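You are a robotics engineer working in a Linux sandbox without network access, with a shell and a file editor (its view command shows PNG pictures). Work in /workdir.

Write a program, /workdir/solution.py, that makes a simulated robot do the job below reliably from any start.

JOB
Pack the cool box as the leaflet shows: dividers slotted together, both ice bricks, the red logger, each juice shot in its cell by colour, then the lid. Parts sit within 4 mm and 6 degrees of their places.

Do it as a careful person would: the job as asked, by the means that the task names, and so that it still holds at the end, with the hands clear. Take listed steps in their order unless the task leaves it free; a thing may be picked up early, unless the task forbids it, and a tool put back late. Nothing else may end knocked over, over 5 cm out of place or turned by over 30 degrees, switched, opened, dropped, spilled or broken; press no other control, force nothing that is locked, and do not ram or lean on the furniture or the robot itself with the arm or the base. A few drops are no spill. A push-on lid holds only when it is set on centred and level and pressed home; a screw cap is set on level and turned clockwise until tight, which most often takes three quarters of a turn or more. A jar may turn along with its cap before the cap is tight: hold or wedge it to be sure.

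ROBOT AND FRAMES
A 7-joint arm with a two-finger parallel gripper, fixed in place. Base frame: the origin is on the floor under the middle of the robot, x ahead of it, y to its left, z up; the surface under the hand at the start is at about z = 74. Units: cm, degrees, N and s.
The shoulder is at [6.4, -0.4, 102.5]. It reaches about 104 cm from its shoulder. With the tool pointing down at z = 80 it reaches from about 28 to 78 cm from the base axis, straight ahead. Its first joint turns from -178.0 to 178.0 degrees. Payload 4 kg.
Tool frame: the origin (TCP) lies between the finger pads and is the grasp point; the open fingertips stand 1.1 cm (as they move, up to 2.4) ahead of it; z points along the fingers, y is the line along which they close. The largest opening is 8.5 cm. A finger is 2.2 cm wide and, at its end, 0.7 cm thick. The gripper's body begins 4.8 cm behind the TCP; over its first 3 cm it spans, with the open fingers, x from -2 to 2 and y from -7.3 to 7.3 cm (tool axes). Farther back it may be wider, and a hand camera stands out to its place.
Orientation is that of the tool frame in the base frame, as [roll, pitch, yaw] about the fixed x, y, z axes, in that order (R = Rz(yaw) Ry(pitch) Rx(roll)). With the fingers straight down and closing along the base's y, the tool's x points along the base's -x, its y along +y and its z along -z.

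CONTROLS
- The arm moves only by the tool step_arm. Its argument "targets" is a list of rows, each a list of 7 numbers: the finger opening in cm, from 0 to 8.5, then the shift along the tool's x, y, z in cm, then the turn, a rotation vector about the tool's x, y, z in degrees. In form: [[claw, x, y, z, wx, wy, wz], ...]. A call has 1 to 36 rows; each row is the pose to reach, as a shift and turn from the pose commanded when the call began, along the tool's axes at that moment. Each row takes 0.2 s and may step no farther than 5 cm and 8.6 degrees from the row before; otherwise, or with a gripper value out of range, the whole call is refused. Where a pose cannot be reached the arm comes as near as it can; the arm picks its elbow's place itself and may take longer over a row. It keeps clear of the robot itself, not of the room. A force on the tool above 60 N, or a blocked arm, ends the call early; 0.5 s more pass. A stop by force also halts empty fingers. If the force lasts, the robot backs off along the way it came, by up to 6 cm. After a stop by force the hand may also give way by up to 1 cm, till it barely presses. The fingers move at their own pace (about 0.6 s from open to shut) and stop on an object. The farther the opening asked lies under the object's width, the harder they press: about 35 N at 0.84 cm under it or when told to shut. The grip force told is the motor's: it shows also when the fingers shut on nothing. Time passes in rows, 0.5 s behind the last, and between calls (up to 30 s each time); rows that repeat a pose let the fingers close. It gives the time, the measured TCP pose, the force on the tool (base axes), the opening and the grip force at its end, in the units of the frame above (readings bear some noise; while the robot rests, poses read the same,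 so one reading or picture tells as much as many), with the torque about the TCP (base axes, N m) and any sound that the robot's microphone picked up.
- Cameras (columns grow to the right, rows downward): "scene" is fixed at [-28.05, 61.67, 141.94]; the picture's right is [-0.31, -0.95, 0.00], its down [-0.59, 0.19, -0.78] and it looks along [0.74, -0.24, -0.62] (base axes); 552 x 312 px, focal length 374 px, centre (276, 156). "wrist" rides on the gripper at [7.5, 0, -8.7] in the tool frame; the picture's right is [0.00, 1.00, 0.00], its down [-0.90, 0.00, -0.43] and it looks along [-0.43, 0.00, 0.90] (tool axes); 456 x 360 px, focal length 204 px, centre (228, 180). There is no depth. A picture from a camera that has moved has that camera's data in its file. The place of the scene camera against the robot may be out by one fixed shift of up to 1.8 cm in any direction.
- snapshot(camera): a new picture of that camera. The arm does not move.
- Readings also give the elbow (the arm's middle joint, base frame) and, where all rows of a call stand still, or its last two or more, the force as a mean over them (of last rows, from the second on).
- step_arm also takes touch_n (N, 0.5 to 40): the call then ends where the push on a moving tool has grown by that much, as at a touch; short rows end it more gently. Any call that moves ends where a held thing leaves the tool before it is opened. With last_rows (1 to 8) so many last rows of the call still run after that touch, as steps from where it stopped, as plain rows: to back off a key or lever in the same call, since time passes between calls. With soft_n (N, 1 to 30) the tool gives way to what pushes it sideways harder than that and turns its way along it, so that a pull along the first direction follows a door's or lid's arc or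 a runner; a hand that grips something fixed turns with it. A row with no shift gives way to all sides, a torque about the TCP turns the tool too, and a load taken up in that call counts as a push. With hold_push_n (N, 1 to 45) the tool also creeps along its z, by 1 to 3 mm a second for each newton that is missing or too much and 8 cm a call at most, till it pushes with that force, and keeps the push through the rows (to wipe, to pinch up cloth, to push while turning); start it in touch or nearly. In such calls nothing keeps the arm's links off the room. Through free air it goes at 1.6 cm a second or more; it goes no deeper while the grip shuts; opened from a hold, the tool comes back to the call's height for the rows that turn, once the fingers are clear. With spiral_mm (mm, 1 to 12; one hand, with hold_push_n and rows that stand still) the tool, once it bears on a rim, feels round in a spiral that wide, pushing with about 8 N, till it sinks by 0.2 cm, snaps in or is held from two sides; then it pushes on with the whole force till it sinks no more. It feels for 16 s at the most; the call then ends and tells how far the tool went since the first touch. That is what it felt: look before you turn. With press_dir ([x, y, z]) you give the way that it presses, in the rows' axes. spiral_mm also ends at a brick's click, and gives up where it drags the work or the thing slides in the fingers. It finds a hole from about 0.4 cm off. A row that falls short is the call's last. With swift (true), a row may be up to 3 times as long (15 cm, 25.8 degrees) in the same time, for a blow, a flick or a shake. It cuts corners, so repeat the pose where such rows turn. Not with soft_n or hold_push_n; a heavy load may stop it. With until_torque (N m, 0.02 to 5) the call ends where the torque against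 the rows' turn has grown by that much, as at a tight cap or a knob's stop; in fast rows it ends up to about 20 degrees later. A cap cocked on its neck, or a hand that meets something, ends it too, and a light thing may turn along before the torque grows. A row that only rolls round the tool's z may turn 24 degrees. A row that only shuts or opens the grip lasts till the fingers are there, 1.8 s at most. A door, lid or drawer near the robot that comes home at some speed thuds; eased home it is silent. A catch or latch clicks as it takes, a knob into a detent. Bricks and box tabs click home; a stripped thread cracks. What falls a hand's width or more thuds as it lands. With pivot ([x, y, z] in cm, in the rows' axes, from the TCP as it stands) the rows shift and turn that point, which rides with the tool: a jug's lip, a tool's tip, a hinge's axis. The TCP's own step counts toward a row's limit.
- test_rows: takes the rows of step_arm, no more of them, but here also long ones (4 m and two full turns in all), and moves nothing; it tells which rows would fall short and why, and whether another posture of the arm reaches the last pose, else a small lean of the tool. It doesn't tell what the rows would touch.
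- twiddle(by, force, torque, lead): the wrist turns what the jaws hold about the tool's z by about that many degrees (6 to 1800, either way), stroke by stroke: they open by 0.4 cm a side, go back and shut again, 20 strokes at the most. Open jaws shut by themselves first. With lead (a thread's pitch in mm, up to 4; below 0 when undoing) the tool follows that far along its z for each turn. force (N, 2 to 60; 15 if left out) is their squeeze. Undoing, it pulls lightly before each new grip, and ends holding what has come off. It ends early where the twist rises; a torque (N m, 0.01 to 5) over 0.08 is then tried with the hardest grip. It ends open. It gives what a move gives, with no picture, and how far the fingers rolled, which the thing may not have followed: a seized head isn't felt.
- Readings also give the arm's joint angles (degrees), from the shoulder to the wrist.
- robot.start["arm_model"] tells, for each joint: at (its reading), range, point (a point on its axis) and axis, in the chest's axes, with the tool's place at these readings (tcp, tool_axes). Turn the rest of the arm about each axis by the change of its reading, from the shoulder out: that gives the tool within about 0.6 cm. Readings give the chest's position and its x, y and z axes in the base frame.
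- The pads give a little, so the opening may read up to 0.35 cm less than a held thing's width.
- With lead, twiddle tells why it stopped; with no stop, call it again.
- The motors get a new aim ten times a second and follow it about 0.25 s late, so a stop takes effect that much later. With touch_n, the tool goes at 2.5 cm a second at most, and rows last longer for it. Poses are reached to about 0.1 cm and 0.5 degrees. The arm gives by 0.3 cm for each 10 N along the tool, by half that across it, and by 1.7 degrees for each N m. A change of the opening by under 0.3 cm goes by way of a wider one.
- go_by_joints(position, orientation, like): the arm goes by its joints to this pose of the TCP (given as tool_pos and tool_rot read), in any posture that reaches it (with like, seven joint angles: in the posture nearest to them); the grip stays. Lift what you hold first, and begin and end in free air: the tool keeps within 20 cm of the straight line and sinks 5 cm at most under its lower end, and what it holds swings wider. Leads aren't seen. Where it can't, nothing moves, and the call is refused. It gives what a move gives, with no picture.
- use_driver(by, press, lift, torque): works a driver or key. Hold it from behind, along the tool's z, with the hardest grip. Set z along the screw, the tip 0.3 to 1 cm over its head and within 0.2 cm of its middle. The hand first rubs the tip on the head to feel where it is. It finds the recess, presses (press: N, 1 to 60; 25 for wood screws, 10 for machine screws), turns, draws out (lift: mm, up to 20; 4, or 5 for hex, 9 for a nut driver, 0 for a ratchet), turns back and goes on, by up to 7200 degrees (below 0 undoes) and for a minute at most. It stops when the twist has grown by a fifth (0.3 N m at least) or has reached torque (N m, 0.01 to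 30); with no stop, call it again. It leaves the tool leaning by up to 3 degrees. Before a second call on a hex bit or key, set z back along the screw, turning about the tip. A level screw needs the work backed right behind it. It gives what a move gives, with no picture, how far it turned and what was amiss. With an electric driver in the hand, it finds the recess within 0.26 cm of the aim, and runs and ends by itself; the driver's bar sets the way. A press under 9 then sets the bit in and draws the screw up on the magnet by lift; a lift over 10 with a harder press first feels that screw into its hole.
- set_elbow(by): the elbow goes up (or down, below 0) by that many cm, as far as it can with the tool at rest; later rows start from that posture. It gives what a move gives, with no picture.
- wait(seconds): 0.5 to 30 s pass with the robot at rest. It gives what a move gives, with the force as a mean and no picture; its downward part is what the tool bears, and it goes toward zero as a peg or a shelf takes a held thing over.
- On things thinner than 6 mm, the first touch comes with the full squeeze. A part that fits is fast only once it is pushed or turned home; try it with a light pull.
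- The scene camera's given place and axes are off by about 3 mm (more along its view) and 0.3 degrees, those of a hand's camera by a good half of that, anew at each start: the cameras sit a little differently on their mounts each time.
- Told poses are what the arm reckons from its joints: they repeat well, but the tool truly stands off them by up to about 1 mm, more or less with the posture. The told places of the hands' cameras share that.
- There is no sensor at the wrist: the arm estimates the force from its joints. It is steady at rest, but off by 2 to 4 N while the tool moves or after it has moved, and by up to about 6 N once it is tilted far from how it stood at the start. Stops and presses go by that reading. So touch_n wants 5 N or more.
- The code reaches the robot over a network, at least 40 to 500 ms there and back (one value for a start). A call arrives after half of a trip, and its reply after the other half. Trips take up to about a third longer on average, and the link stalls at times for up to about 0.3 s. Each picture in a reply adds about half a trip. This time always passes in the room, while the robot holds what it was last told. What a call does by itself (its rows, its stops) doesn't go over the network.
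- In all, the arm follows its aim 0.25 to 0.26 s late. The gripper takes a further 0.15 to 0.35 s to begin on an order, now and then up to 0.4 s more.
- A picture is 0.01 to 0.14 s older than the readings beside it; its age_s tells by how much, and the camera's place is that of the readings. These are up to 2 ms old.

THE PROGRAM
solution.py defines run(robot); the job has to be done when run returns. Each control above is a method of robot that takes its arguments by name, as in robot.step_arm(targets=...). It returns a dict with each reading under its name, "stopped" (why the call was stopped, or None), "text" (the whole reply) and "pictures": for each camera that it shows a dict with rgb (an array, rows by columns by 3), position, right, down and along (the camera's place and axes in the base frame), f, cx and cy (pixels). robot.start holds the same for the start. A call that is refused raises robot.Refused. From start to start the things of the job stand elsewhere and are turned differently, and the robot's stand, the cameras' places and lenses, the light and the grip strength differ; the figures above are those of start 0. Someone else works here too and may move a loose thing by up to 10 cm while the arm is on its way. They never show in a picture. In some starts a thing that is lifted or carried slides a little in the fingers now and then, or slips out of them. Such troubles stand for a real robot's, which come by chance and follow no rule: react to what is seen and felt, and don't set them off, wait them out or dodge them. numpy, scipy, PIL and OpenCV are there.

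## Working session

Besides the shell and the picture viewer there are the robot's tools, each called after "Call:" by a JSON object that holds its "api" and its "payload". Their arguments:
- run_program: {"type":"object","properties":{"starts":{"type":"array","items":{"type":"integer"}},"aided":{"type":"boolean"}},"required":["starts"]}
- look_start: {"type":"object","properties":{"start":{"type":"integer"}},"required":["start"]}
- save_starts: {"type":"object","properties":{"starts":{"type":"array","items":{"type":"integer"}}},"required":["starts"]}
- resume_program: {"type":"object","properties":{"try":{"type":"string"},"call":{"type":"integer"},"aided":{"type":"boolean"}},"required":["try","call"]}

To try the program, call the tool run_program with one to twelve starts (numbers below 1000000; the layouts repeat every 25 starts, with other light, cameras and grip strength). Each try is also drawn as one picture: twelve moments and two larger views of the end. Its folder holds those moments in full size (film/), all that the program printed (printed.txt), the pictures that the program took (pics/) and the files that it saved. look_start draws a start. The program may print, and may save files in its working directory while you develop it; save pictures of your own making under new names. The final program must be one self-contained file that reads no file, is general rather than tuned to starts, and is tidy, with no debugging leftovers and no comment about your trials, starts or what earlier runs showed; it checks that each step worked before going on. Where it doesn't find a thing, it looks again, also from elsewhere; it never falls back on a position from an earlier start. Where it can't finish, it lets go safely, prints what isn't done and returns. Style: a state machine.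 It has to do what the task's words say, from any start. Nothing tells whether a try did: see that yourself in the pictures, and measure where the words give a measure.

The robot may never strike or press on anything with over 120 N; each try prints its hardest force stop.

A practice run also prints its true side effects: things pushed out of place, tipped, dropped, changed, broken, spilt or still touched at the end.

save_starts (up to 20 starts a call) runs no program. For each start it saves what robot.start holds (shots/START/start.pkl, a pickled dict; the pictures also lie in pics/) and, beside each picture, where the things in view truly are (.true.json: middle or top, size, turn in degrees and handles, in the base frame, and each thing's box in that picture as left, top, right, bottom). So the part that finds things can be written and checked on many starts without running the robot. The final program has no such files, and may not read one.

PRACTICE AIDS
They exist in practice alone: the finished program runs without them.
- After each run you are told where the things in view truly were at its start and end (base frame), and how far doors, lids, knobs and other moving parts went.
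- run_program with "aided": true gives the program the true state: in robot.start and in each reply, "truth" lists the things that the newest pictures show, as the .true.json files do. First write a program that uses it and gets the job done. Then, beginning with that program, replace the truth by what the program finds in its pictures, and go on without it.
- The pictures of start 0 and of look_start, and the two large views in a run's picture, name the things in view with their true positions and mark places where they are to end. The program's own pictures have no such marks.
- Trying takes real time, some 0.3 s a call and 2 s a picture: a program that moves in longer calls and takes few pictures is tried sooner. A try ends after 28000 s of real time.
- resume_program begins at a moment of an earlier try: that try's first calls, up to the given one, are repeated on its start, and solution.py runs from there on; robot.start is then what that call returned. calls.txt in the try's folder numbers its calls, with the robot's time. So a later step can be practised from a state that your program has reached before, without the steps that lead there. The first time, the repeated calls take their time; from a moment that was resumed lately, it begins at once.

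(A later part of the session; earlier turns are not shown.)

```bash
cd /workdir; ls; ls src dev; wc -l src/*.py; cat src/f_plan.py
```

```text
dev
pics
runs
shots
solution.py
src
start0
view
dev:
__pycache__
ba.pkl
base.py
build.py
cal.pkl
cal1.py
cal2.py
cal3.py
col.py
d1.py
ed.py
kin.py
lib.py
log.py
m1.py
m2.py
m3.py
m4.py
meas.py
mont.py
mt.py
p0.pkl
p1.py
p2.py
r1.py
r2.py
r3.py
r4.py
sh.py
t1.py
t2.py
t3.py
t4.py
t5.py
t6.py
t7.py
t8.py
u.py
u1.py
u2.py
u3.py
u4.py
u5.py
x1.py
x2.py
x3.py

src:
a_geom.py
b_arm.py
c_parts.py
d_view.py
e_fit.py
f_plan.py
g_job.py
   88 src/a_geom.py
  150 src/b_arm.py
  199 src/c_parts.py
  142 src/d_view.py
  121 src/e_fit.py
  102 src/f_plan.py
  340 src/g_job.py
 1142 total


# ------------------------------------------------------------------ the packing list

@dataclass(frozen=True, eq=False)
class Step:
    """One part of the job: how the thing is held, and the way into its place. Places are in the box's frame."""
    kind: Kind
    place: np.ndarray
    width: float       # of the thing between the fingers
    opening: float     # with which the fingers come down on it
    loose: float       # and with which they let go
    grasps: list       # (cost, pose of the tool in the thing's frame)
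    route: tuple       # (x, y, z) of the thing from its place, from over the rim down
    gate: float        # the height of the narrowest passage, about which the thing may lean
    nudges: tuple      # (x, y, yaw) by which it is tried again where it catches
    play: tuple        # how far it may shift and turn in the fingers
    seated: float = 1.0  # from this height over its place it settles by itself


def grasps(width, depth, yaws, tilts, offsets=((0.0, 0.0),), best_tilt=0.0):
    return [(0.04 * abs(tilt - best_tilt) + 0.1 * math.hypot(x, y),
             shift(x, y, -depth) @ tool_down([0, 0, 0], yaw, tilt) @ shift(z=-tip_ahead(width)))
            for x, y in offsets for yaw in yaws for tilt in tilts]


def on_floor(kind, x, y, yaw=0.0):
    return upright(x, y, FLOOR + kind.height - RIM, yaw)


def around(x, y, yaw):
    """Small offsets to all sides, the least first."""
    ring = [offset for sign in (1, -1) for offset in ((sign * x, 0, 0), (0, sign * y, 0), (0, 0, sign * yaw)) if any(offset)]
    return ((0, 0, 0), (0, 0, 0), *ring, *(tuple(2 * value for value in offset) for offset in ring))


def packing_list():
    over = RIM - FLOOR + 1.0
    steps = [Step(LONG_CARD, on_floor(LONG_CARD, MIDDLE, 0.0), 0.3, 2.0, 1.2,
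                  grasps(0.3, 2.2, (0, 180), range(0, 26, 5), best_tilt=10),
                  ((-0.6, 0, over), (-0.6, 0, 8.0), (0.15, 0, 7.0), (0.1, 0, 4.8), (0.1, 0, 0)), 4.0, around(0, 0.12, 0.7),
                  (0.1, 0.04, 0.7, 0.3, 0.7, 0.3))]
    for x in (MIDDLE, MIDDLE + PITCH, MIDDLE - PITCH):
        steps.append(Step(SHORT_CARD, on_floor(SHORT_CARD, x, 0.0, 90.0), 0.3, 2.0, 1.2, 1.2,
                          grasps(0.3, 1.8, (0, 180), range(0, 16, 5), ((2.2, 0), (-2.2, 0))),
                          ((0, 0, over), (0, 0, 7.0), (0, 0, 0)), 5.9, around(0.2, 0.2, 0), (0.05, 0.04, 0.7, 0.3, 0.5, 0.3), 2.3))
    for side in (1, -1):
        inward = -0.3 * side
        steps.append(Step(BRICK, on_floor(BRICK, MIDDLE, 5.88 * side), 1.7, 3.4, 3.6,
                          grasps(1.7, 1.2, (90, -90), range(-5, 21, 5), ((0, -0.35 * side),)),
                          ((0, inward, over), (0, inward, 8.0), (0, inward / 2, 6.5), (0, 0, 2.8), (0, 0, 0)), 2.0,
                          around(0.25, 0.15, 1.0), (0.1, 0.04, 0.5, 0.4, 2.0, 3.0)))
    steps.append(Step(LOGGER, on_floor(LOGGER, -9.1, 0.0, 90.0), 3.4, 4.8, 4.2,
                      grasps(3.4, 1.5, (90, -90), range(-10, 21, 5), ((0, -0.6),)),
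                      ((0.5, 0, over), (0.5, 0, 8.0), (0, 0, 6.7), (0, 0, 0)), 5.9, around(0.15, 0.2, 0),
                      (0.1, 0.04, 0.5, 0.4, 1.0, 0.4)))
    rows = {2.25: (PURPLE, ORANGE, ORANGE, PURPLE), -2.25: (ORANGE, GREEN, GREEN, ORANGE)}
    for y, colours in rows.items():
        for x, colour in zip((-6.6, -PITCH / 2, PITCH / 2, 6.6), colours):
            across = [(cost + 0.5, pose) for cost, pose in grasps(2.72, 1.7, (0, 180), range(0, 26, 5), best_tilt=10)]
            along = grasps(2.72, 1.7, (90, -90), range(0, 26, 5), best_tilt=10) if abs(x) < PITCH else []
            steps.append(Step(SHOTS[colour], on_floor(SHOTS[colour], MIDDLE + x, y), 2.72, 4.4, 3.4, across + along,
                              ((-0.03 * x, 0, over), (-0.03 * x, 0, 9.0), (0, 0, 7.0), (0, 0, 0)), 6.2, around(0.15, 0.15, 0),
                              (0.04, 0.03, 0.5, 0.3, 0.5, 0.0)))
    steps.append(Step(LID, shift(z=3.55), 2.4, 4.4, 3.8,
                      grasps(2.4, 1.5, (0, 180), range(0, 46, 5), ((0, 0), (1.5, 0), (-1.5, 0), (3, 0), (-3, 0)), best_tilt=10),
                      ((0, 0, 3.0), (0, 0, 1.6), (0, 0, 0)), 0.0, around(0.25, 0.25, 1.5),
                      (0.3, 0.1, 0.3, 1.0, 3.0, 0.5), 0.45))
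    return steps


def strain(arm, pose):
    """How badly a pose of the tool suits the arm."""
    roll = abs(arm.roll(pose))
    return (max(0.0, arm.stretch(pose) - REACH + 0.3) + np.interp(roll, (0, 130, 160, 180), (0.0, 0.3, 5.0, 40.0))
            + max(0.0, 25.0 - arm.posture(pose)[5]))


def crowding(pose, opening, things, room):
    """By how much the hand comes nearer to the things than it should."""
    points = apply(pose, hand_points(opening))
    near = [thing for thing in things if np.linalg.norm(thing.place - pose[:3, 3]) < 30.0]
    return max(0.0, room - min((thing.distance(points).min() for thing in near), default=room))


def choose_grasp(arm, step, thing, box, others):
    """The turn of the thing's frame and the grasp that suit the arm best at both ends and leave the hand room."""
    place = box.pose @ step.place
    options = []
    for cost, grasp in step.grasps:
        cost += strain(arm, place @ grasp) + 0.3 * strain(arm, place @ shift(z=step.route[0][2]) @ grasp)
        cost += 20.0 * crowding(place @ grasp, step.loose, [box], 0.3)
        for yaw in range(0, 360, 15 if thing.kind.round else 180):
            pick = thing.pose @ turn(z=yaw) @ grasp
            options.append((cost + strain(arm, pick) + 0.3 * strain(arm, shift(z=8.0) @ pick), yaw, grasp))
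    best = (math.inf,)
    for cost, yaw, grasp in sorted(options, key=lambda option: option[0]):
        if cost >= best[0]:
            break
        cost += 10.0 * crowding(thing.pose @ turn(z=yaw) @ grasp, step.opening, [box, *others], 0.6)
        best = min(best, (cost, yaw, grasp), key=lambda option: option[0])
    return best[1:]
```

```bash
cd /workdir; cat src/g_job.py
```

```text
# ------------------------------------------------------------------ the state machine

CLEAR = TABLE + 18.5        # the empty hand travels with its TCP this high
CARRIED = TABLE + 13.3      # and a carried thing with its lowest corner this high
SURE = 0.33                 # the least score of a search that is believed


class State(enum.Enum):
    SURVEY = enum.auto()
    CHOOSE = enum.auto()
    LOCATE = enum.auto()
    AIM = enum.auto()
    PICK = enum.auto()
    CARRY = enum.auto()
    ALIGN = enum.auto()
    INSERT = enum.auto()
    RELEASE = enum.auto()
    CHECK = enum.auto()
    RETRY = enum.auto()
    FINISH = enum.auto()
    END = enum.auto()


def raised(pose, height):
    return shift(z=max(0.0, height - pose[2, 3])) @ pose


def facing_pocket(views, box):
    """The box's frame, turned so that the logger's dark pocket lies at -x."""
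    def brightness(pose, x, z):
        points = apply(pose, [[(x, y, z - RIM) for y in np.linspace(-1.2, 1.2, 5)]])
        return sum(np.log(sample(view.rgb.mean(axis=2), view.project(points)) + 5).mean() for view in views)

    poses = box.pose, box.pose @ turn(z=180.0)
    return Thing(BOX, max(poses, key=lambda pose: brightness(pose, -7.8, 7.5) - brightness(pose, -8.8, 6.6)), box.score)


class Packer:
    """Each state is the method of its name; it returns the state that comes next."""

    def __init__(self, robot):
        self.robot, self.arm, self.lens = robot, Arm(robot), Lens()
        self.steps = packing_list()
        self.box = None
        self.things = []        # what stands outside the box
        self.thing = None       # the one in work
        self.grasp = None       # the tool's pose in that thing's frame
        self.holding = False
        self.tries = self.catches = 0

    def run(self):
        state = State.SURVEY
        while state is not State.END:
            state = getattr(self, state.name.lower())()

    @property
    def step(self):
        return self.steps[0]

    def wanted(self, kind):
        return sum(step.kind is kind for step in self.steps)

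    # ---- moving and looking

    def travel(self, pose, opening=None):
        """Takes the empty hand up, across and down to a pose."""
        arm = self.arm
        if arm.aim[2, 3] < CLEAR - 0.5:
            arm.move(raised(arm.aim, CLEAR))
        over = arm.lean(raised(pose, CLEAR))
        if arm.cramped() and arm.unwind(raised(over, CLEAR + 10.0)):
            arm.grip(opening)
        return arm.follow(arm.way(arm.aim, over) + arm.way(over, pose), opening)

    def snap(self):
        picture = self.robot.snapshot(camera="wrist")["pictures"]["wrist"]
        return View(self.lens, picture, self.arm.pose, self.arm.width)

    def look_from(self, x, y, height=28.5, roll=0.0, tilt=20.0):
        place = np.array([x, y, TABLE + height])
        pose = tool_down(place, heading(place - self.arm.shoulder) + roll, tilt) @ shift(*-CAMERA_AT)
        self.travel(self.arm.lean(pose, place), OPEN)
        return self.snap()

    def ahead(self, bearing, distance):
        return apply(upright(*self.arm.shoulder, bearing), [distance, 0.0, 0.0])

    def scan(self, views, middle, spread):
        """Adds views from high up, by their bearings, till they cover this fan."""
        now = heading(self.arm.aim[:3, 3] - self.arm.shoulder)
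        bearings = [bearing for bearing in range(-168, 169, 24) if abs(bearing - middle) <= spread and bearing not in views]
        for bearing in sorted(bearings, reverse=now > middle):
            views[bearing] = self.look_from(*self.ahead(bearing, 47.0)[:2], 50.0, tilt=CAMERA_TILT)

    def follow_box(self, views):
        """Measures the box anew, also if it was moved. Returns whether it was seen."""
        box = fit(views, self.box, [0.4, 0.4, 0, 0, 0, 1.5], reaches=(7.0, 4.0, 2.5, 1.5, 1.5))
        if box.score < 0.6:
            yaw = yaw_of(box.pose)
            found = search(views, BOX, self.box.place, 14.0, 0.25, (yaw - 60.0, yaw + 60.0))
            box = max([box] + [fit(views, other, [0.4, 0.4, 0, 0, 0, 1.5]) for other in found], key=lambda box: box.score)
        if box.score > 0.4:
            self.box = box
        return box.score > 0.4

    def note(self, views, kind, centre, span, cell):
        """Replaces what was known of the things of a kind within a square."""
        self.things = [thing for thing in self.things
                       if thing.kind is not kind or np.abs(thing.place - centre)[:2].max() > span - 3.0]
        avoid = [self.box] + [thing for thing in self.things if thing.kind is LONG_CARD and kind is SHORT_CARD]
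        found = [thing for thing in search(views, kind, centre, span, cell, most=self.wanted(kind), avoid=avoid)
                 if thing.score > (0.5 if kind is LID else SURE)]
        self.things = [thing for thing in self.things if thing.kind is not kind or not any(map(thing.overlaps, found))] + found
        return found

    # ---- carrying

    def holds(self):
        return abs(self.arm.width - self.step.width) < (0.2 if self.step.width < 1.0 else 0.45)

    def tool_for(self, pose, pivot_height=0.0):
        """The tool's pose that brings the held thing to a pose, leaning it if the arm needs that."""
        return self.arm.lean(pose @ self.grasp, apply(pose, [0.0, 0.0, pivot_height - self.step.kind.height]))

    def over_all(self, tool):
        """The tool's pose, lifted till the held thing clears everything."""
        for _ in range(3):
            tool = self.arm.lean(tool)
            lowest = apply(tool @ inverse(self.grasp), self.step.kind.corners)[:, 2].min()
            tool = shift(z=max(0.0, CARRIED - lowest)) @ tool
        return tool

    def on_route(self, offset):
        """The tool's pose that holds the thing at this offset from its place."""
        x, y, yaw = self.step.nudges[self.catches]
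        pose = self.box.pose @ shift(x, y) @ shift(*offset) @ self.step.place @ turn(z=yaw)
        return self.tool_for(pose, max(0.0, self.step.gate - offset[2]))

    def height_left(self):
        return (self.arm.pose @ inverse(self.grasp))[2, 3] - (self.box.pose @ self.step.place)[2, 3]

    def measure_grasp(self, view):
        """Finds how the thing lies in the fingers."""
        kind = self.step.kind
        thing = Thing(kind, view.tool @ inverse(self.grasp))
        frame = thing.pose @ upright(*apply(self.grasp, [0, 0, tip_ahead(view.opening) - 0.7]), swing_and_yaw(self.grasp)[1])
        spreads, contours = np.array(self.step.play), kind.contours + kind.held
        near = fit([view], thing, spreads, frame, contours=contours)
        far = fit([view], thing, 2 * spreads, frame, (16.0, 10.0, 6.0, 4.0, 2.5, 1.5, 1.5), contours)
        best = far if far.score > near.score + 0.15 else near
        if best.score > 0.4:
            self.grasp = inverse(best.pose) @ view.tool

    # ---- the states

    def survey(self):
        """Finds the box and all that is still to be packed."""
        views = {}
        bearing = heading((self.box.place if self.box else self.arm.aim[:3, 3]) - self.arm.shoulder)
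        for spread in (36.0, 60.0, 96.0):
            self.scan(views, bearing, spread)
            if not self.box:
                self.lens.balance(views.values())
                calibrate(self.lens, list(views.values()))
            boxes = search(list(views.values()), BOX, self.ahead(bearing, 20.0), 75.0, 0.4)
            if boxes and boxes[0].score > 0.45:
                break
        else:
            return State.FINISH
        box = boxes[0]
        self.scan(views, heading(box.place - self.arm.shoulder), 58.0)
        views = list(views.values())
        close = [self.look_from(*box.place[:2], 32.0, roll) for roll in ((0.0,) if self.box else (75.0, 0.0, -75.0))]
        box = fit(close, box, [0.5, 0.5, 0, 0, 0, 2.0], reaches=(7.0, 4.0, 2.5, 1.5))
        if not self.box:
            self.box = facing_pocket(close, calibrate(self.lens, views + close, box))
        else:
            self.box = Thing(BOX, box.pose @ turn(z=180.0 * (gap(box.pose, self.box.pose)[1] > 90.0)), box.score)
        self.things = []
        for kind in dict.fromkeys(step.kind for step in self.steps):
            self.note(views, kind, self.box.place, 55.0, 0.25)
        return State.CHOOSE

    def choose(self):
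        """Takes up the next step of the leaflet, with the thing that was seen best."""
        if not self.steps:
            return State.FINISH
        things = [thing for thing in self.things if thing.kind is self.step.kind]
        if not things:
            return State.RETRY
        self.thing = max(things, key=lambda thing: thing.score)
        return State.LOCATE

    def locate(self):
        """Looks at the thing from straight above, following it if it was moved."""
        for _ in range(3):
            expected = self.thing.place
            self.overhead = self.look_from(*expected[:2])
            found = self.note([self.overhead], self.step.kind, expected, 14.0, 0.16)
            if not found:
                break
            self.thing = min(found, key=lambda thing: np.linalg.norm(thing.place - expected))
            if np.linalg.norm(self.thing.place - expected) < 2.5:
                return State.AIM
        return State.RETRY

    def aim(self):
        """Brings the hand over the thing and measures it from there."""
        self.things.remove(self.thing)
        yaw, self.grasp = choose_grasp(self.arm, self.step, self.thing, self.box, self.things)
        thing = Thing(self.step.kind, self.thing.pose @ turn(z=yaw))
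        self.travel(self.arm.lean(raised(shift(z=5.0) @ thing.pose @ self.grasp, TABLE + RIM + 3.5)), OPEN)
        view = self.snap()
        self.thing = fit([self.overhead, view], thing, [0.5, 0.5, thing.kind.foot[1], 0, 0, 4.0], reaches=(7.0, 4.0, 2.5, 1.5, 1.5))
        if fit([view], self.thing, [0.05, 0.05, 0, 0, 0, 0.3], reaches=(1.5,)).score < 0.25:
            self.tries += 1
            return State.LOCATE if self.tries < 8 else State.FINISH
        return State.PICK

    def pick(self):
        arm, step = self.arm, self.step
        tips = [0.0, 0.0, tip_ahead(step.width)]
        target = self.thing.pose @ self.grasp
        target = arm.lean(target, apply(target, tips))
        near = shift(z=1.0 - apply(self.grasp, tips)[2]) @ target
        arm.grip(step.opening)
        if arm.follow(arm.way(arm.aim, near, 1.0), touch_n=12.0):
            trim = 0.7 * (apply(near, tips) - apply(arm.pose, tips))
            arm.follow(arm.way(arm.aim, shift(*trim) @ target, 0.45), touch_n=9.0)
        if gap(arm.pose, target)[0] < 0.6:
            arm.grip(0.0)
            self.holding = self.holds()
        if not self.holding:
            arm.grip(step.opening)
            self.tries += 1
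            return State.LOCATE if self.tries < 8 else State.FINISH
        miss = inverse(self.thing.pose @ self.grasp) @ arm.pose
        x, _, z = apply(miss, tips) - tips
        self.grasp = self.grasp @ shift(x, 0.0, z) @ turn_about(tips, [0.0, rotation_vector(miss)[1], 0.0])
        self.catches = 0
        return State.CARRY

    def carry(self):
        arm = self.arm
        start = arm.aim @ inverse(self.grasp)
        rise = CARRIED + self.step.kind.height - start[2, 3]
        lift = [self.tool_for(shift(z=z) @ start) for z in (0.4, 1.2, *np.linspace(2.5, rise, 5))]
        hover = self.on_route(self.step.route[0])
        across = [self.over_all(pose) for pose in arm.line(lift[-1], self.over_all(hover), 3.0)]
        arm.follow(lift + across + arm.way(across[-1], hover))
        return State.ALIGN if self.holds() else State.RETRY

    def align(self):
        """Measures the thing in the fingers and the box under it in one picture."""
        view = self.snap()
        self.measure_grasp(view)
        if self.step.kind is not LID:
            view.hide(apply(view.tool @ inverse(self.grasp), self.step.kind.corners), 4)
            before = self.box
            if not self.follow_box([view]):
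                return State.RETRY
            if gap(before.pose, self.box.pose)[0] > 1.5:
                return State.CARRY
        return State.INSERT

    def insert(self):
        """Lowers the thing gently along its route; where it catches, it goes back up for another try."""
        arm, step = self.arm, self.step
        bottom = apply(inverse(self.grasp), [0.0, 0.0, -step.kind.height])
        route = np.array(step.route, float)
        arm.move(self.on_route(route[0]))
        for start, end in zip(route, route[1:]):
            trim = np.clip(apply(arm.aim, bottom) - apply(arm.pose, bottom), -0.2, 0.2) * [0.7, 0.7, 0.0]
            offsets = np.linspace(start, end, math.ceil(np.linalg.norm(end - start) / 0.33) + 1)[1:]
            if not arm.follow([shift(*trim) @ self.on_route(offset) for offset in offsets], touch_n=7.5):
                break
        if not self.holds():
            return State.RETRY
        left = self.height_left()
        if left < step.seated:
            return State.RELEASE
        arm.follow([self.on_route(offset) for offset in route[::-1] if offset[2] > min(left + 0.3, route[0, 2] - 0.1)])
        self.catches += 1
        return State.ALIGN if self.catches < len(step.nudges) else State.RETRY

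    def release(self):
        arm = self.arm
        if self.step.kind is LID:
            arm.press(25.0)
        self.let_go()
        return State.CHECK

    def let_go(self):
        arm = self.arm
        up = (arm.aim @ inverse(self.grasp))[:3, 2]
        arm.grip(self.step.loose)
        arm.move(shift(*up * 3.5) @ arm.aim, step=1.2)
        self.holding = False

    def check(self):
        """Looks from two sides whether the thing sits in its place."""
        step = self.step
        spots = apply(self.box.pose, [step.place[:3, 3] / 2 + [4.5 * side, 4.5 * side, 0.0] for side in (1, -1)])
        views = [self.look_from(x, y, 31.0) for x, y, _ in spots]
        if step.kind is not LID:
            self.follow_box(views)
        place = self.box.pose @ step.place
        yaws = yaw_of(place) - 9.0, yaw_of(place) + 9.0
        found = [thing for rise in (0.0, 0.8, 1.6, 3.0, 4.5, 6.0)
                 for thing in search(views, step.kind, place[:3, 3], 1.0, 0.12, yaws, place[2, 3] + rise)]
        best = max(found, key=lambda thing: thing.score, default=None)
        if not best or best.score < SURE:
            return State.RETRY
        self.thing = fit(views, best, [0.3, 0.3, 0.5, 0, 0, 3.0], reaches=(2.5, 1.5, 1.5))
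        if self.thing.place[2] - place[2, 3] > 0.45:
            return State.RETRY
        self.steps.pop(0)
        self.tries = 0
        return State.CHOOSE

    def retry(self):
        self.tries += 3
        if self.holding and self.holds():
            return State.FINISH
        self.holding = False
        return State.SURVEY if self.tries < 8 else State.FINISH

    def finish(self):
        self.arm.move(raised(self.arm.aim, TABLE + 32.0))
        if self.steps:
            print("Not done:", ", ".join(step.kind.name for step in self.steps))
        else:
            print("The cool box is packed and shut.")
        return State.END


def run(robot):
    Packer(robot).run()
```

```bash
cd /workdir; sed -i 's/0.3, 2.0, 1.2, 1.2,$/0.3, 2.0, 1.2,/' src/f_plan.py; grep -n "SHORT_CARD, on" src/f_plan.py; cat src/a_geom.py src/b_arm.py src/c_parts.py
```

```text
44:        steps.append(Step(SHORT_CARD, on_floor(SHORT_CARD, x, 0.0, 90.0), 0.3, 2.0, 1.2,
"""Packs the cool box as the leaflet shows. Units are cm, degrees and N; poses are 4 x 4 matrices."""
import enum
import functools
import itertools
import math
from dataclasses import dataclass

import cv2
import numpy as np
from scipy.spatial.transform import Rotation

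# ------------------------------------------------------------------ geometry

UP = np.array([0.0, 0.0, 1.0])


def shift(x=0.0, y=0.0, z=0.0):
    pose = np.eye(4)
    pose[:3, 3] = x, y, z
    return pose


def turn(x=0.0, y=0.0, z=0.0):
    """The pose that turns by a rotation vector."""
    pose = np.eye(4)
    pose[:3, :3] = cv2.Rodrigues(np.radians([x, y, z], dtype=float))[0]
    return pose


def upright(x, y, z, yaw=0.0):
    return shift(x, y, z) @ turn(z=yaw)


def inverse(pose):
    result = np.eye(4)
    result[:3, :3] = pose[:3, :3].T
    result[:3, 3] = -pose[:3, :3].T @ pose[:3, 3]
    return result


def apply(pose, points):
    return np.asarray(points, float) @ pose[:3, :3].T + pose[:3, 3]


def turn_about(point, vector):
    return shift(*point) @ turn(*vector) @ shift(*-np.asarray(point))


def rotation_vector(pose):
    return Rotation.from_matrix(pose[:3, :3]).as_rotvec(degrees=True)


def wrap(angle, period=360.0):
    return (angle + period / 2) % period - period / 2


def heading(vector):
    return math.degrees(math.atan2(vector[1], vector[0]))


def yaw_of(pose):
    return heading(pose[:2, 0])


def tilt_of(pose):
    return math.degrees(math.acos(min(1.0, abs(pose[2, 2]))))


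def gap(a, b):
    """The distance and the angle between two poses."""
    return np.linalg.norm(a[:3, 3] - b[:3, 3]), np.linalg.norm(rotation_vector(inverse(a) @ b))


def blend(a, b, part):
    step = inverse(a) @ b
    return a @ shift(*step[:3, 3] * part) @ turn(*rotation_vector(step) * part)


def unit(vectors):
    return vectors / (np.linalg.norm(vectors, axis=-1, keepdims=True) + 1e-12)


DOWN = turn(x=180.0)


def tool_down(position, yaw, tilt=0.0):
    """A tool pose with the fingers down, the camera toward yaw, and the fingers tilted toward the camera's side."""
    return upright(*position, yaw) @ DOWN @ turn(y=tilt)


# ------------------------------------------------------------------ the arm

UPPER_ARM, FOREARM, WRIST_LENGTH = 42.08, 31.43, 30.95
REACH = 72.6
OPEN = 8.5


def tip_ahead(opening):
    """How far the fingertips stand ahead of the TCP."""
    return math.sqrt(5.715 ** 2 - (opening / 2 - 0.49) ** 2) - 3.25


def swing_and_yaw(pose):
    """Splits a tool's orientation into a level rotation vector after a turn about the vertical."""
    axis = np.cross(-UP, pose[:3, 2])
    swing = unit(axis) * math.degrees(math.atan2(np.linalg.norm(axis), -pose[2, 2]))
    return swing, yaw_of(turn(*-swing) @ pose)


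class Arm:
    """Moves the tool along paths of absolute poses and keeps the latest readings."""

    def __init__(self, robot):
        self.robot = robot
        model = robot.start["arm_model"]
        chest = np.array(robot.start["chest position"])
        self.shoulder = chest + [*model["point"][0][:2], model["point"][1][2]]
        self.read(robot.start)
        self.aim = self.pose.copy()
        self.opening = min(OPEN, self.width)

    def read(self, reply):
        self.pose = shift(*reply["tool_pos"])
        self.pose[:3, :3] = Rotation.from_euler("xyz", reply["tool_rot"], degrees=True).as_matrix()
        self.width = reply["grip_width"]
        self.force = np.array(reply["force"])
        self.joints = np.array(reply["joint angles"])
        self.stopped = reply["stopped"]
        self.reply = reply

    def wrist(self, pose):
        """The wrist's centre, seen from the shoulder."""
        return pose[:3, 3] - WRIST_LENGTH * pose[:3, 2] - self.shoulder

    def stretch(self, pose):
        return np.linalg.norm(self.wrist(pose))

    def roll(self, pose):
        """About where the last joint stands in this pose."""
        return wrap(swing_and_yaw(pose)[1] - heading(self.wrist(pose)))

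    def posture(self, pose):
        """The joint angles that give this pose with the elbow up."""
        wrist = self.wrist(pose)
        elbow = math.acos(np.clip((wrist @ wrist - UPPER_ARM ** 2 - FOREARM ** 2) / (2 * UPPER_ARM * FOREARM), -1, 1))
        shoulder = (math.atan2(np.linalg.norm(wrist[:2]), wrist[2])
                    - math.atan2(FOREARM * math.sin(elbow), UPPER_ARM + FOREARM * math.cos(elbow)))
        forearm = turn(z=heading(wrist)) @ turn(y=math.degrees(shoulder + elbow))
        hand = (inverse(forearm) @ pose @ turn(z=180.0))[:3, :3]
        return np.array([heading(wrist), math.degrees(shoulder), 0.0, math.degrees(elbow), -heading(hand[:, 2]),
                         math.degrees(math.acos(np.clip(hand[2, 2], -1, 1))), -heading([-hand[2, 0], hand[2, 1]])])

    def lean(self, pose, pivot=None, reach=REACH):
        """The pose, leant about the pivot as little as brings it within reach."""
        pivot = pose[:3, 3] if pivot is None else pivot
        for _ in range(8):
            wrist = self.wrist(pose)
            excess = np.linalg.norm(wrist) - reach
            if excess < 0.005:
                break
            axis = np.cross(unit(wrist), wrist + self.shoulder - pivot)
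            axis[2] = 0.0
            pose = turn_about(pivot, unit(axis) * min(10.0, math.degrees(excess / np.linalg.norm(axis)))) @ pose
        return pose

    def line(self, start, end, step=4.0, angle=7.5):
        """Poses from start to end that ease in and out and keep the last joint from its stop."""
        (swing0, yaw0), (swing1, yaw1) = swing_and_yaw(start), swing_and_yaw(end)
        sweep = wrap(heading(self.wrist(end)) - heading(self.wrist(start))) + self.roll(end) - self.roll(start)
        if abs(wrap(yaw1 - yaw0)) < 30.0:
            sweep = wrap(yaw1 - yaw0)
        spin = math.hypot(sweep, np.linalg.norm(swing1 - swing0))
        count = max(1, math.ceil(max(gap(start, end)[0] / step, spin / angle)))
        speeds = np.r_[0.5, np.ones(count - 1), 0.5]
        poses = []
        for part in np.cumsum(speeds) / speeds.sum():
            position = start[:3, 3] + part * (end[:3, 3] - start[:3, 3])
            swing = swing0 + part * (swing1 - swing0)
            poses.append(shift(*position) @ turn(*swing) @ turn(z=yaw0 + part * sweep) @ DOWN)
        return poses

    def follow(self, poses, opening=None, **options):
        """Sends the poses as rows. Returns whether the arm went all the way."""
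        self.opening = float(np.clip(self.opening if opening is None else opening, 0.0, OPEN))
        queue = []
        for a, b in zip([self.aim, *poses], poses):
            distance, angle = gap(a, b)
            count = math.ceil(max(distance / 4.8, angle / 8.3, 1.0))
            queue += [blend(a, b, k / count) for k in range(1, count + 1)]
        while queue:
            path = [self.aim]
            while queue and len(path) <= 36 and gap(self.aim, queue[0])[1] < 150.0:
                path.append(queue.pop(0))
            steps = [inverse(self.aim) @ pose for pose in path[1:]]
            rows = [[self.opening, *step[:3, 3].tolist(), *rotation_vector(step).tolist()] for step in steps]
            self.read(self.robot.step_arm(targets=rows, **options))
            self.aim = self.nearest(path) if self.stopped else path[-1]
            distance, angle = gap(self.aim, self.pose)
            astray = distance > 1.0 or angle > 3.0
            if astray:
                self.aim = self.pose.copy()
            if astray or self.stopped:
                return False
        return True

    def nearest(self, path):
        """The pose on the path that is nearest to the tool."""
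        poses = [blend(a, b, part) for a, b in zip(path, path[1:]) for part in np.linspace(0, 1, 6)]
        return min(poses, key=lambda pose: np.dot(gap(pose, self.pose), [1.0, 0.1]))

    def way(self, start, end, step=4.0):
        return [self.lean(pose) for pose in self.line(start, end, step)]

    def move(self, pose, opening=None, step=4.0, **options):
        return self.follow(self.way(self.aim, pose, step), opening, **options)

    def cramped(self):
        return self.joints[1] < -10.0 or abs(self.joints[2]) > 55.0 or abs(self.joints[4]) > 80.0 or self.joints[5] < 5.0

    def unwind(self, pose):
        """Goes to a pose in free air by the joints, ending with the elbow up."""
        angles = Rotation.from_matrix(pose[:3, :3]).as_euler("xyz", degrees=True)
        try:
            self.read(self.robot.go_by_joints(position=pose[:3, 3].tolist(), orientation=angles.tolist(),
                                              like=self.posture(pose).tolist()))
        except self.robot.Refused:
            return False
        arrived = not self.stopped and gap(pose, self.pose)[0] < 0.5
        self.aim = pose.copy() if arrived else self.pose.copy()
        return arrived

    def grip(self, opening):
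        return self.follow([self.aim], opening)

    def press(self, force):
        """Pushes straight down with this force for a moment."""
        self.follow([self.aim] * 10, hold_push_n=force, press_dir=(-self.aim[2, :3]).tolist())
        self.aim = self.pose.copy()


# ------------------------------------------------------------------ the hand's shape

CAMERA_AT = np.array([7.5, 0.0, -8.65])
CAMERA_TILT = 25.5

# Edges of one open finger and of the palm as the camera sees them (tool frame), the dark side on the right.
HAND_EDGES = np.array([
    [0.748, -4.200, 1.055, -0.392, -4.197, 1.053], [-0.861, -4.168, 0.643, -0.861, -4.158, -2.342],
    [1.097, -4.862, 0.883, 1.086, -4.250, 0.877], [0.980, -5.376, -2.134, 0.863, -5.434, 0.010],
    [2.255, -2.796, -5.006, 2.489, -1.844, -6.140], [1.800, -6.718, -4.582, 1.472, -6.987, -3.756],
    [1.718, -5.751, -4.026, 1.642, -5.261, -3.765], [2.318, -1.082, -5.502, 2.278, -0.514, -5.496],
    [2.285, -1.809, -6.043, 2.222, -1.409, -5.699], [2.428, -3.027, -6.333, 2.246, -3.690, -5.600],
    [2.194, -0.335, -5.518, 2.196, -0.017, -5.599]]).reshape(-1, 2, 3)


def prism(half_width, corners):
    """The corners of a solid that has this (y, z) section."""
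    return np.array([(x, y, z) for x in (-half_width, half_width) for y, z in corners])


def hand_solids(opening):
    """The hand as convex solids in the tool frame."""
    y, z = opening / 2, tip_ahead(opening)
    swing = math.acos((y + 0.74) / 5.715) - 0.62
    knuckle = 3.06 + 3.18 * math.cos(swing - 0.13), -8.35 + 3.18 * math.sin(swing - 0.13)
    finger = [prism(1.1, [(y, z), (y + 0.75, z), (y + 0.95, z - 2.0), (y + 0.95, z - 3.75), (y, z - 3.75)]),
              prism(1.35, [(y + 0.1, z - 3.75), (y + 0.9, z - 2.6), (y + 1.5, z - 3.7), (y + 2.9, z - 4.6),
                           (y + 3.1, z - 5.2), (y + 2.6, z - 5.7), (y + 0.2, z - 4.9)]),
              prism(1.95, [(y + 0.2, z - 4.1), (y + 0.8, z - 3.8), (y + 1.4, z - 4.4), (2.2, -7.8), (0.7, -7.4)]),
              prism(1.35, [(y + 3.1, z - 5.0), (y + 2.0, z - 5.2), (knuckle[0] + 0.55, knuckle[1]),
                           (knuckle[0], knuckle[1] - 0.6), (3.0, -8.9), (3.0, -7.6)])]
    palm = prism(3.1, [(1.3, -6.1), (-1.3, -6.1), (3.9, -7.4), (-3.9, -7.4), (4.2, -14.0), (-4.2, -14.0)])
    return finger + [solid * [1, -1, 1] for solid in finger] + [palm]


@functools.lru_cache(maxsize=None)
def hand_points(opening):
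    """Points all over the edges of the hand and its camera."""
    camera = prism(1.6, [(-4.6, 0.6), (4.6, 0.6), (-4.6, -2.6), (4.6, -2.6)]) + CAMERA_AT
    points = np.concatenate([np.linspace(a, b, 2 + int(np.linalg.norm(a - b) / 0.7))
                             for solid in [*hand_solids(opening), camera] for a, b in itertools.combinations(solid, 2)])
    outer = np.lexsort([-np.linalg.norm(points[:, :2], axis=1)])
    return points[outer][np.unique(np.round(points[outer] / 0.7), axis=0, return_index=True)[1]]


# ------------------------------------------------------------------ the things

TABLE = 74.0
FLOOR, CARD_TOP, RIM = 1.6, 7.8, 11.4
INNER = 10.085, 6.985
MIDDLE, PITCH = 1.3, 4.35


@dataclass(frozen=True)
class Colour:
    """A colour by its ranges of hue and saturation, and the mix of r, g and b in which it stands out."""
    name: str
    hue: tuple
    saturation: tuple
    mix: tuple


WHITE = Colour("white", (-360, 360), (-1.0, 0.14), (-0.5, 0.0, 1.5))
CARD = Colour("brown", (15, 45), (0.30, 0.68), (1.5, 0.2, -1.9))
BLUE = Colour("blue", (192, 230), (0.35, 2.0), (-1.0, 0.0, 1.2))
RED = Colour("red", (-15, 14), (0.45, 2.0), (1.4, -1.3, 0.0))
ORANGE = Colour("orange", (20, 46), (0.62, 2.0), (1.1, 0.0, -1.0))
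GREEN = Colour("green", (85, 145), (0.32, 2.0), (-1.0, 2.2, -1.0))
PURPLE = Colour("purple", (275, 330), (0.28, 2.0), (1.3, -2.4, 1.3))


@dataclass(frozen=True)
class Slab:
    """A block with rounded edges, or a cylinder. With sign -1 it stands for a hollow."""
    half_length: float
    half_width: float
    radius: float = 0.0
    top: float = 0.0
    depth: float = 0.0
    x: float = 0.0
    y: float = 0.0
    sign: float = 1.0

    def distance(self, x, y):
        """The signed distance of points from the outline."""
        dx, dy = np.abs(x - self.x) - self.half_length + self.radius, np.abs(y - self.y) - self.half_width + self.radius
        return np.hypot(np.maximum(dx, 0), np.maximum(dy, 0)) + np.minimum(np.maximum(dx, dy), 0) - self.radius

    def corners(self):
        bevel = min(self.radius, self.depth / 2) if self.radius < self.half_length else 0.0
        arc = np.linspace(0, math.pi / 2, 4 + int(3 * self.radius) if self.radius else 1)
        points = [(self.x + sx * (self.half_length - self.radius + r * math.cos(a)),
                   self.y + sy * (self.half_width - self.radius + r * math.sin(a)), z)
                  for b in np.linspace(0, math.pi / 2, 4) for r in [self.radius - bevel * (1 - math.cos(b))]
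                  for z in (self.top - bevel * (1 - math.sin(b)), self.top - self.depth + bevel * (1 - math.sin(b)))
                  for sx in (-1, 1) for sy in (-1, 1) for a in arc]
        return np.unique(np.round(points, 4), axis=0)


def cylinder(radius, top=0.0, depth=0.0):
    return Slab(radius, radius, radius, top, depth)


@dataclass(frozen=True)
class Cone:
    """An outline that widens downward from one circle to another."""
    top_radius: float
    radius: float
    depth: float
    sign: float = 1.0

    @property
    def corners(self):
        return np.concatenate([cylinder(self.top_radius).corners, cylinder(self.radius, -self.depth).corners])


@dataclass(frozen=True, eq=False)
class Kind:
    """A kind of thing. Its frame lies in the middle of its top, with x along its length."""
    name: str
    colour: Colour
    size: tuple
    foot: tuple        # how far over the table it stands, and by how much that varies
    faces: tuple       # its level upper faces, by which it is searched for
    contours: tuple    # the slabs whose outlines show sharply
    solids: tuple      # its bulk
    held: tuple = ()   # further outlines that show when it is in the fingers

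    @property
    def height(self):
        return self.size[2]

    @property
    def round(self):
        return self.size[0] == self.size[1]

    def corners(self):
        return np.concatenate([slab.corners for slab in self.solids])


def divider(name, length, tabs):
    tops = tuple(Slab(half, 0.15, x=x) for x, half in tabs)
    beyond = tuple(Slab(1.0, 0.15, x=side * (length / 2 + 1.3), sign=-1) for side in (-1, 1))
    sheet = Slab(length / 2, 0.15, depth=6.2)
    return Kind(name, CARD, (length, 0.3, 6.2), (0.8, 0.03), tops + beyond, tops, (sheet,), (sheet,))


def juice_shot(colour):
    return Kind(f"{colour.name} juice shot", colour, (3.8, 3.8, 8.5), (0.2, 0.1), (cylinder(1.35),), (Cone(1.33, 1.89, 3.4),),
                (cylinder(1.36, 0.0, 2.0), cylinder(1.9, -2.0, 6.5)))


OPENING = Slab(*INNER, sign=-1)
BRICK_BODY, BRICK_CAP = Slab(8.39, 1.0, 0.58, -1.5, 7.3), cylinder(0.85, 0.0, 1.5)
LOGGER_BODY = Slab(1.67, 0.78, 0.34, depth=8.2)

BOX = Kind("cool box", WHITE, (23.4, 17.2, RIM), (0.0, 0.0), (Slab(11.45, 8.4, 0.3), OPENING), (OPENING,),
           (*(Slab(0.8, 8.6, depth=RIM, x=x) for x in (-10.9, 10.9)), *(Slab(11.7, 0.8, depth=RIM, y=y) for y in (-7.8, 7.8)),
            Slab(0.3, 7.0, top=7.5 - RIM, depth=7.5, x=-7.8)))
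LID = Kind("lid", WHITE, (23.4, 17.2, 4.3), (0.0, 0.05), (Slab(11.55, 8.45, 0.3, -2.0),), (Slab(11.67, 8.56, 0.45, -2.0, 0.6),),
           (Slab(11.7, 8.6, 0.3, -2.0, 1.5), Slab(4.5, 1.2, depth=2.0)))
LONG_CARD = divider("long divider", 17.4, ((-6.815, 1.885), (-2.175, 1.6), (2.175, 1.6), (6.815, 1.885)))
SHORT_CARD = divider("short divider", 8.5, ((0.0, 4.25),))
BRICK = Kind("ice brick", BLUE, (16.8, 2.0, 8.8), (0.4, 0.15), (Slab(8.25, 0.95, 0.5, -1.8),), (BRICK_BODY,), (BRICK_BODY, BRICK_CAP))
LOGGER = Kind("logger", RED, (3.4, 1.6, 8.2), (0.3, 0.4), (Slab(1.65, 0.75, 0.25),), (LOGGER_BODY,), (LOGGER_BODY,))
SHOTS = {colour: juice_shot(colour) for colour in (ORANGE, GREEN, PURPLE)}


@dataclass(eq=False)
class Thing:
    kind: Kind
    pose: np.ndarray
    score: float = 0.0

    @property
    def place(self):
        return self.pose[:3, 3]

    def distance(self, points):
        """The signed distance of points from the thing."""
        x, y, z = np.moveaxis(apply(inverse(self.pose), points), -1, 0)
        distances = []
        for slab in self.kind.solids:
            level, above = slab.distance(x, y), z - slab.top
            distances.append(np.hypot(np.maximum(level, 0), np.maximum(above, 0)) + np.minimum(np.maximum(level, above), 0))
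        return np.min(distances, axis=0)

    def overlaps(self, other):
        """Whether the two would stand in each other."""
        def intrudes(a, b):
            length, width, _ = a.kind.size
            x, y, _ = apply(inverse(b.pose) @ a.pose, np.linspace([-1, 0, 0], [1, 0, 0], 15) * (length - width) / 2).T
            footprint = Slab(b.kind.size[0] / 2, b.kind.size[1] / 2, b.kind.size[0] / 2 * b.kind.round)
            return footprint.distance(x, y).min() < max(0.6, width / 2 - 1.3)
        return intrudes(self, other) or intrudes(other, self)
```

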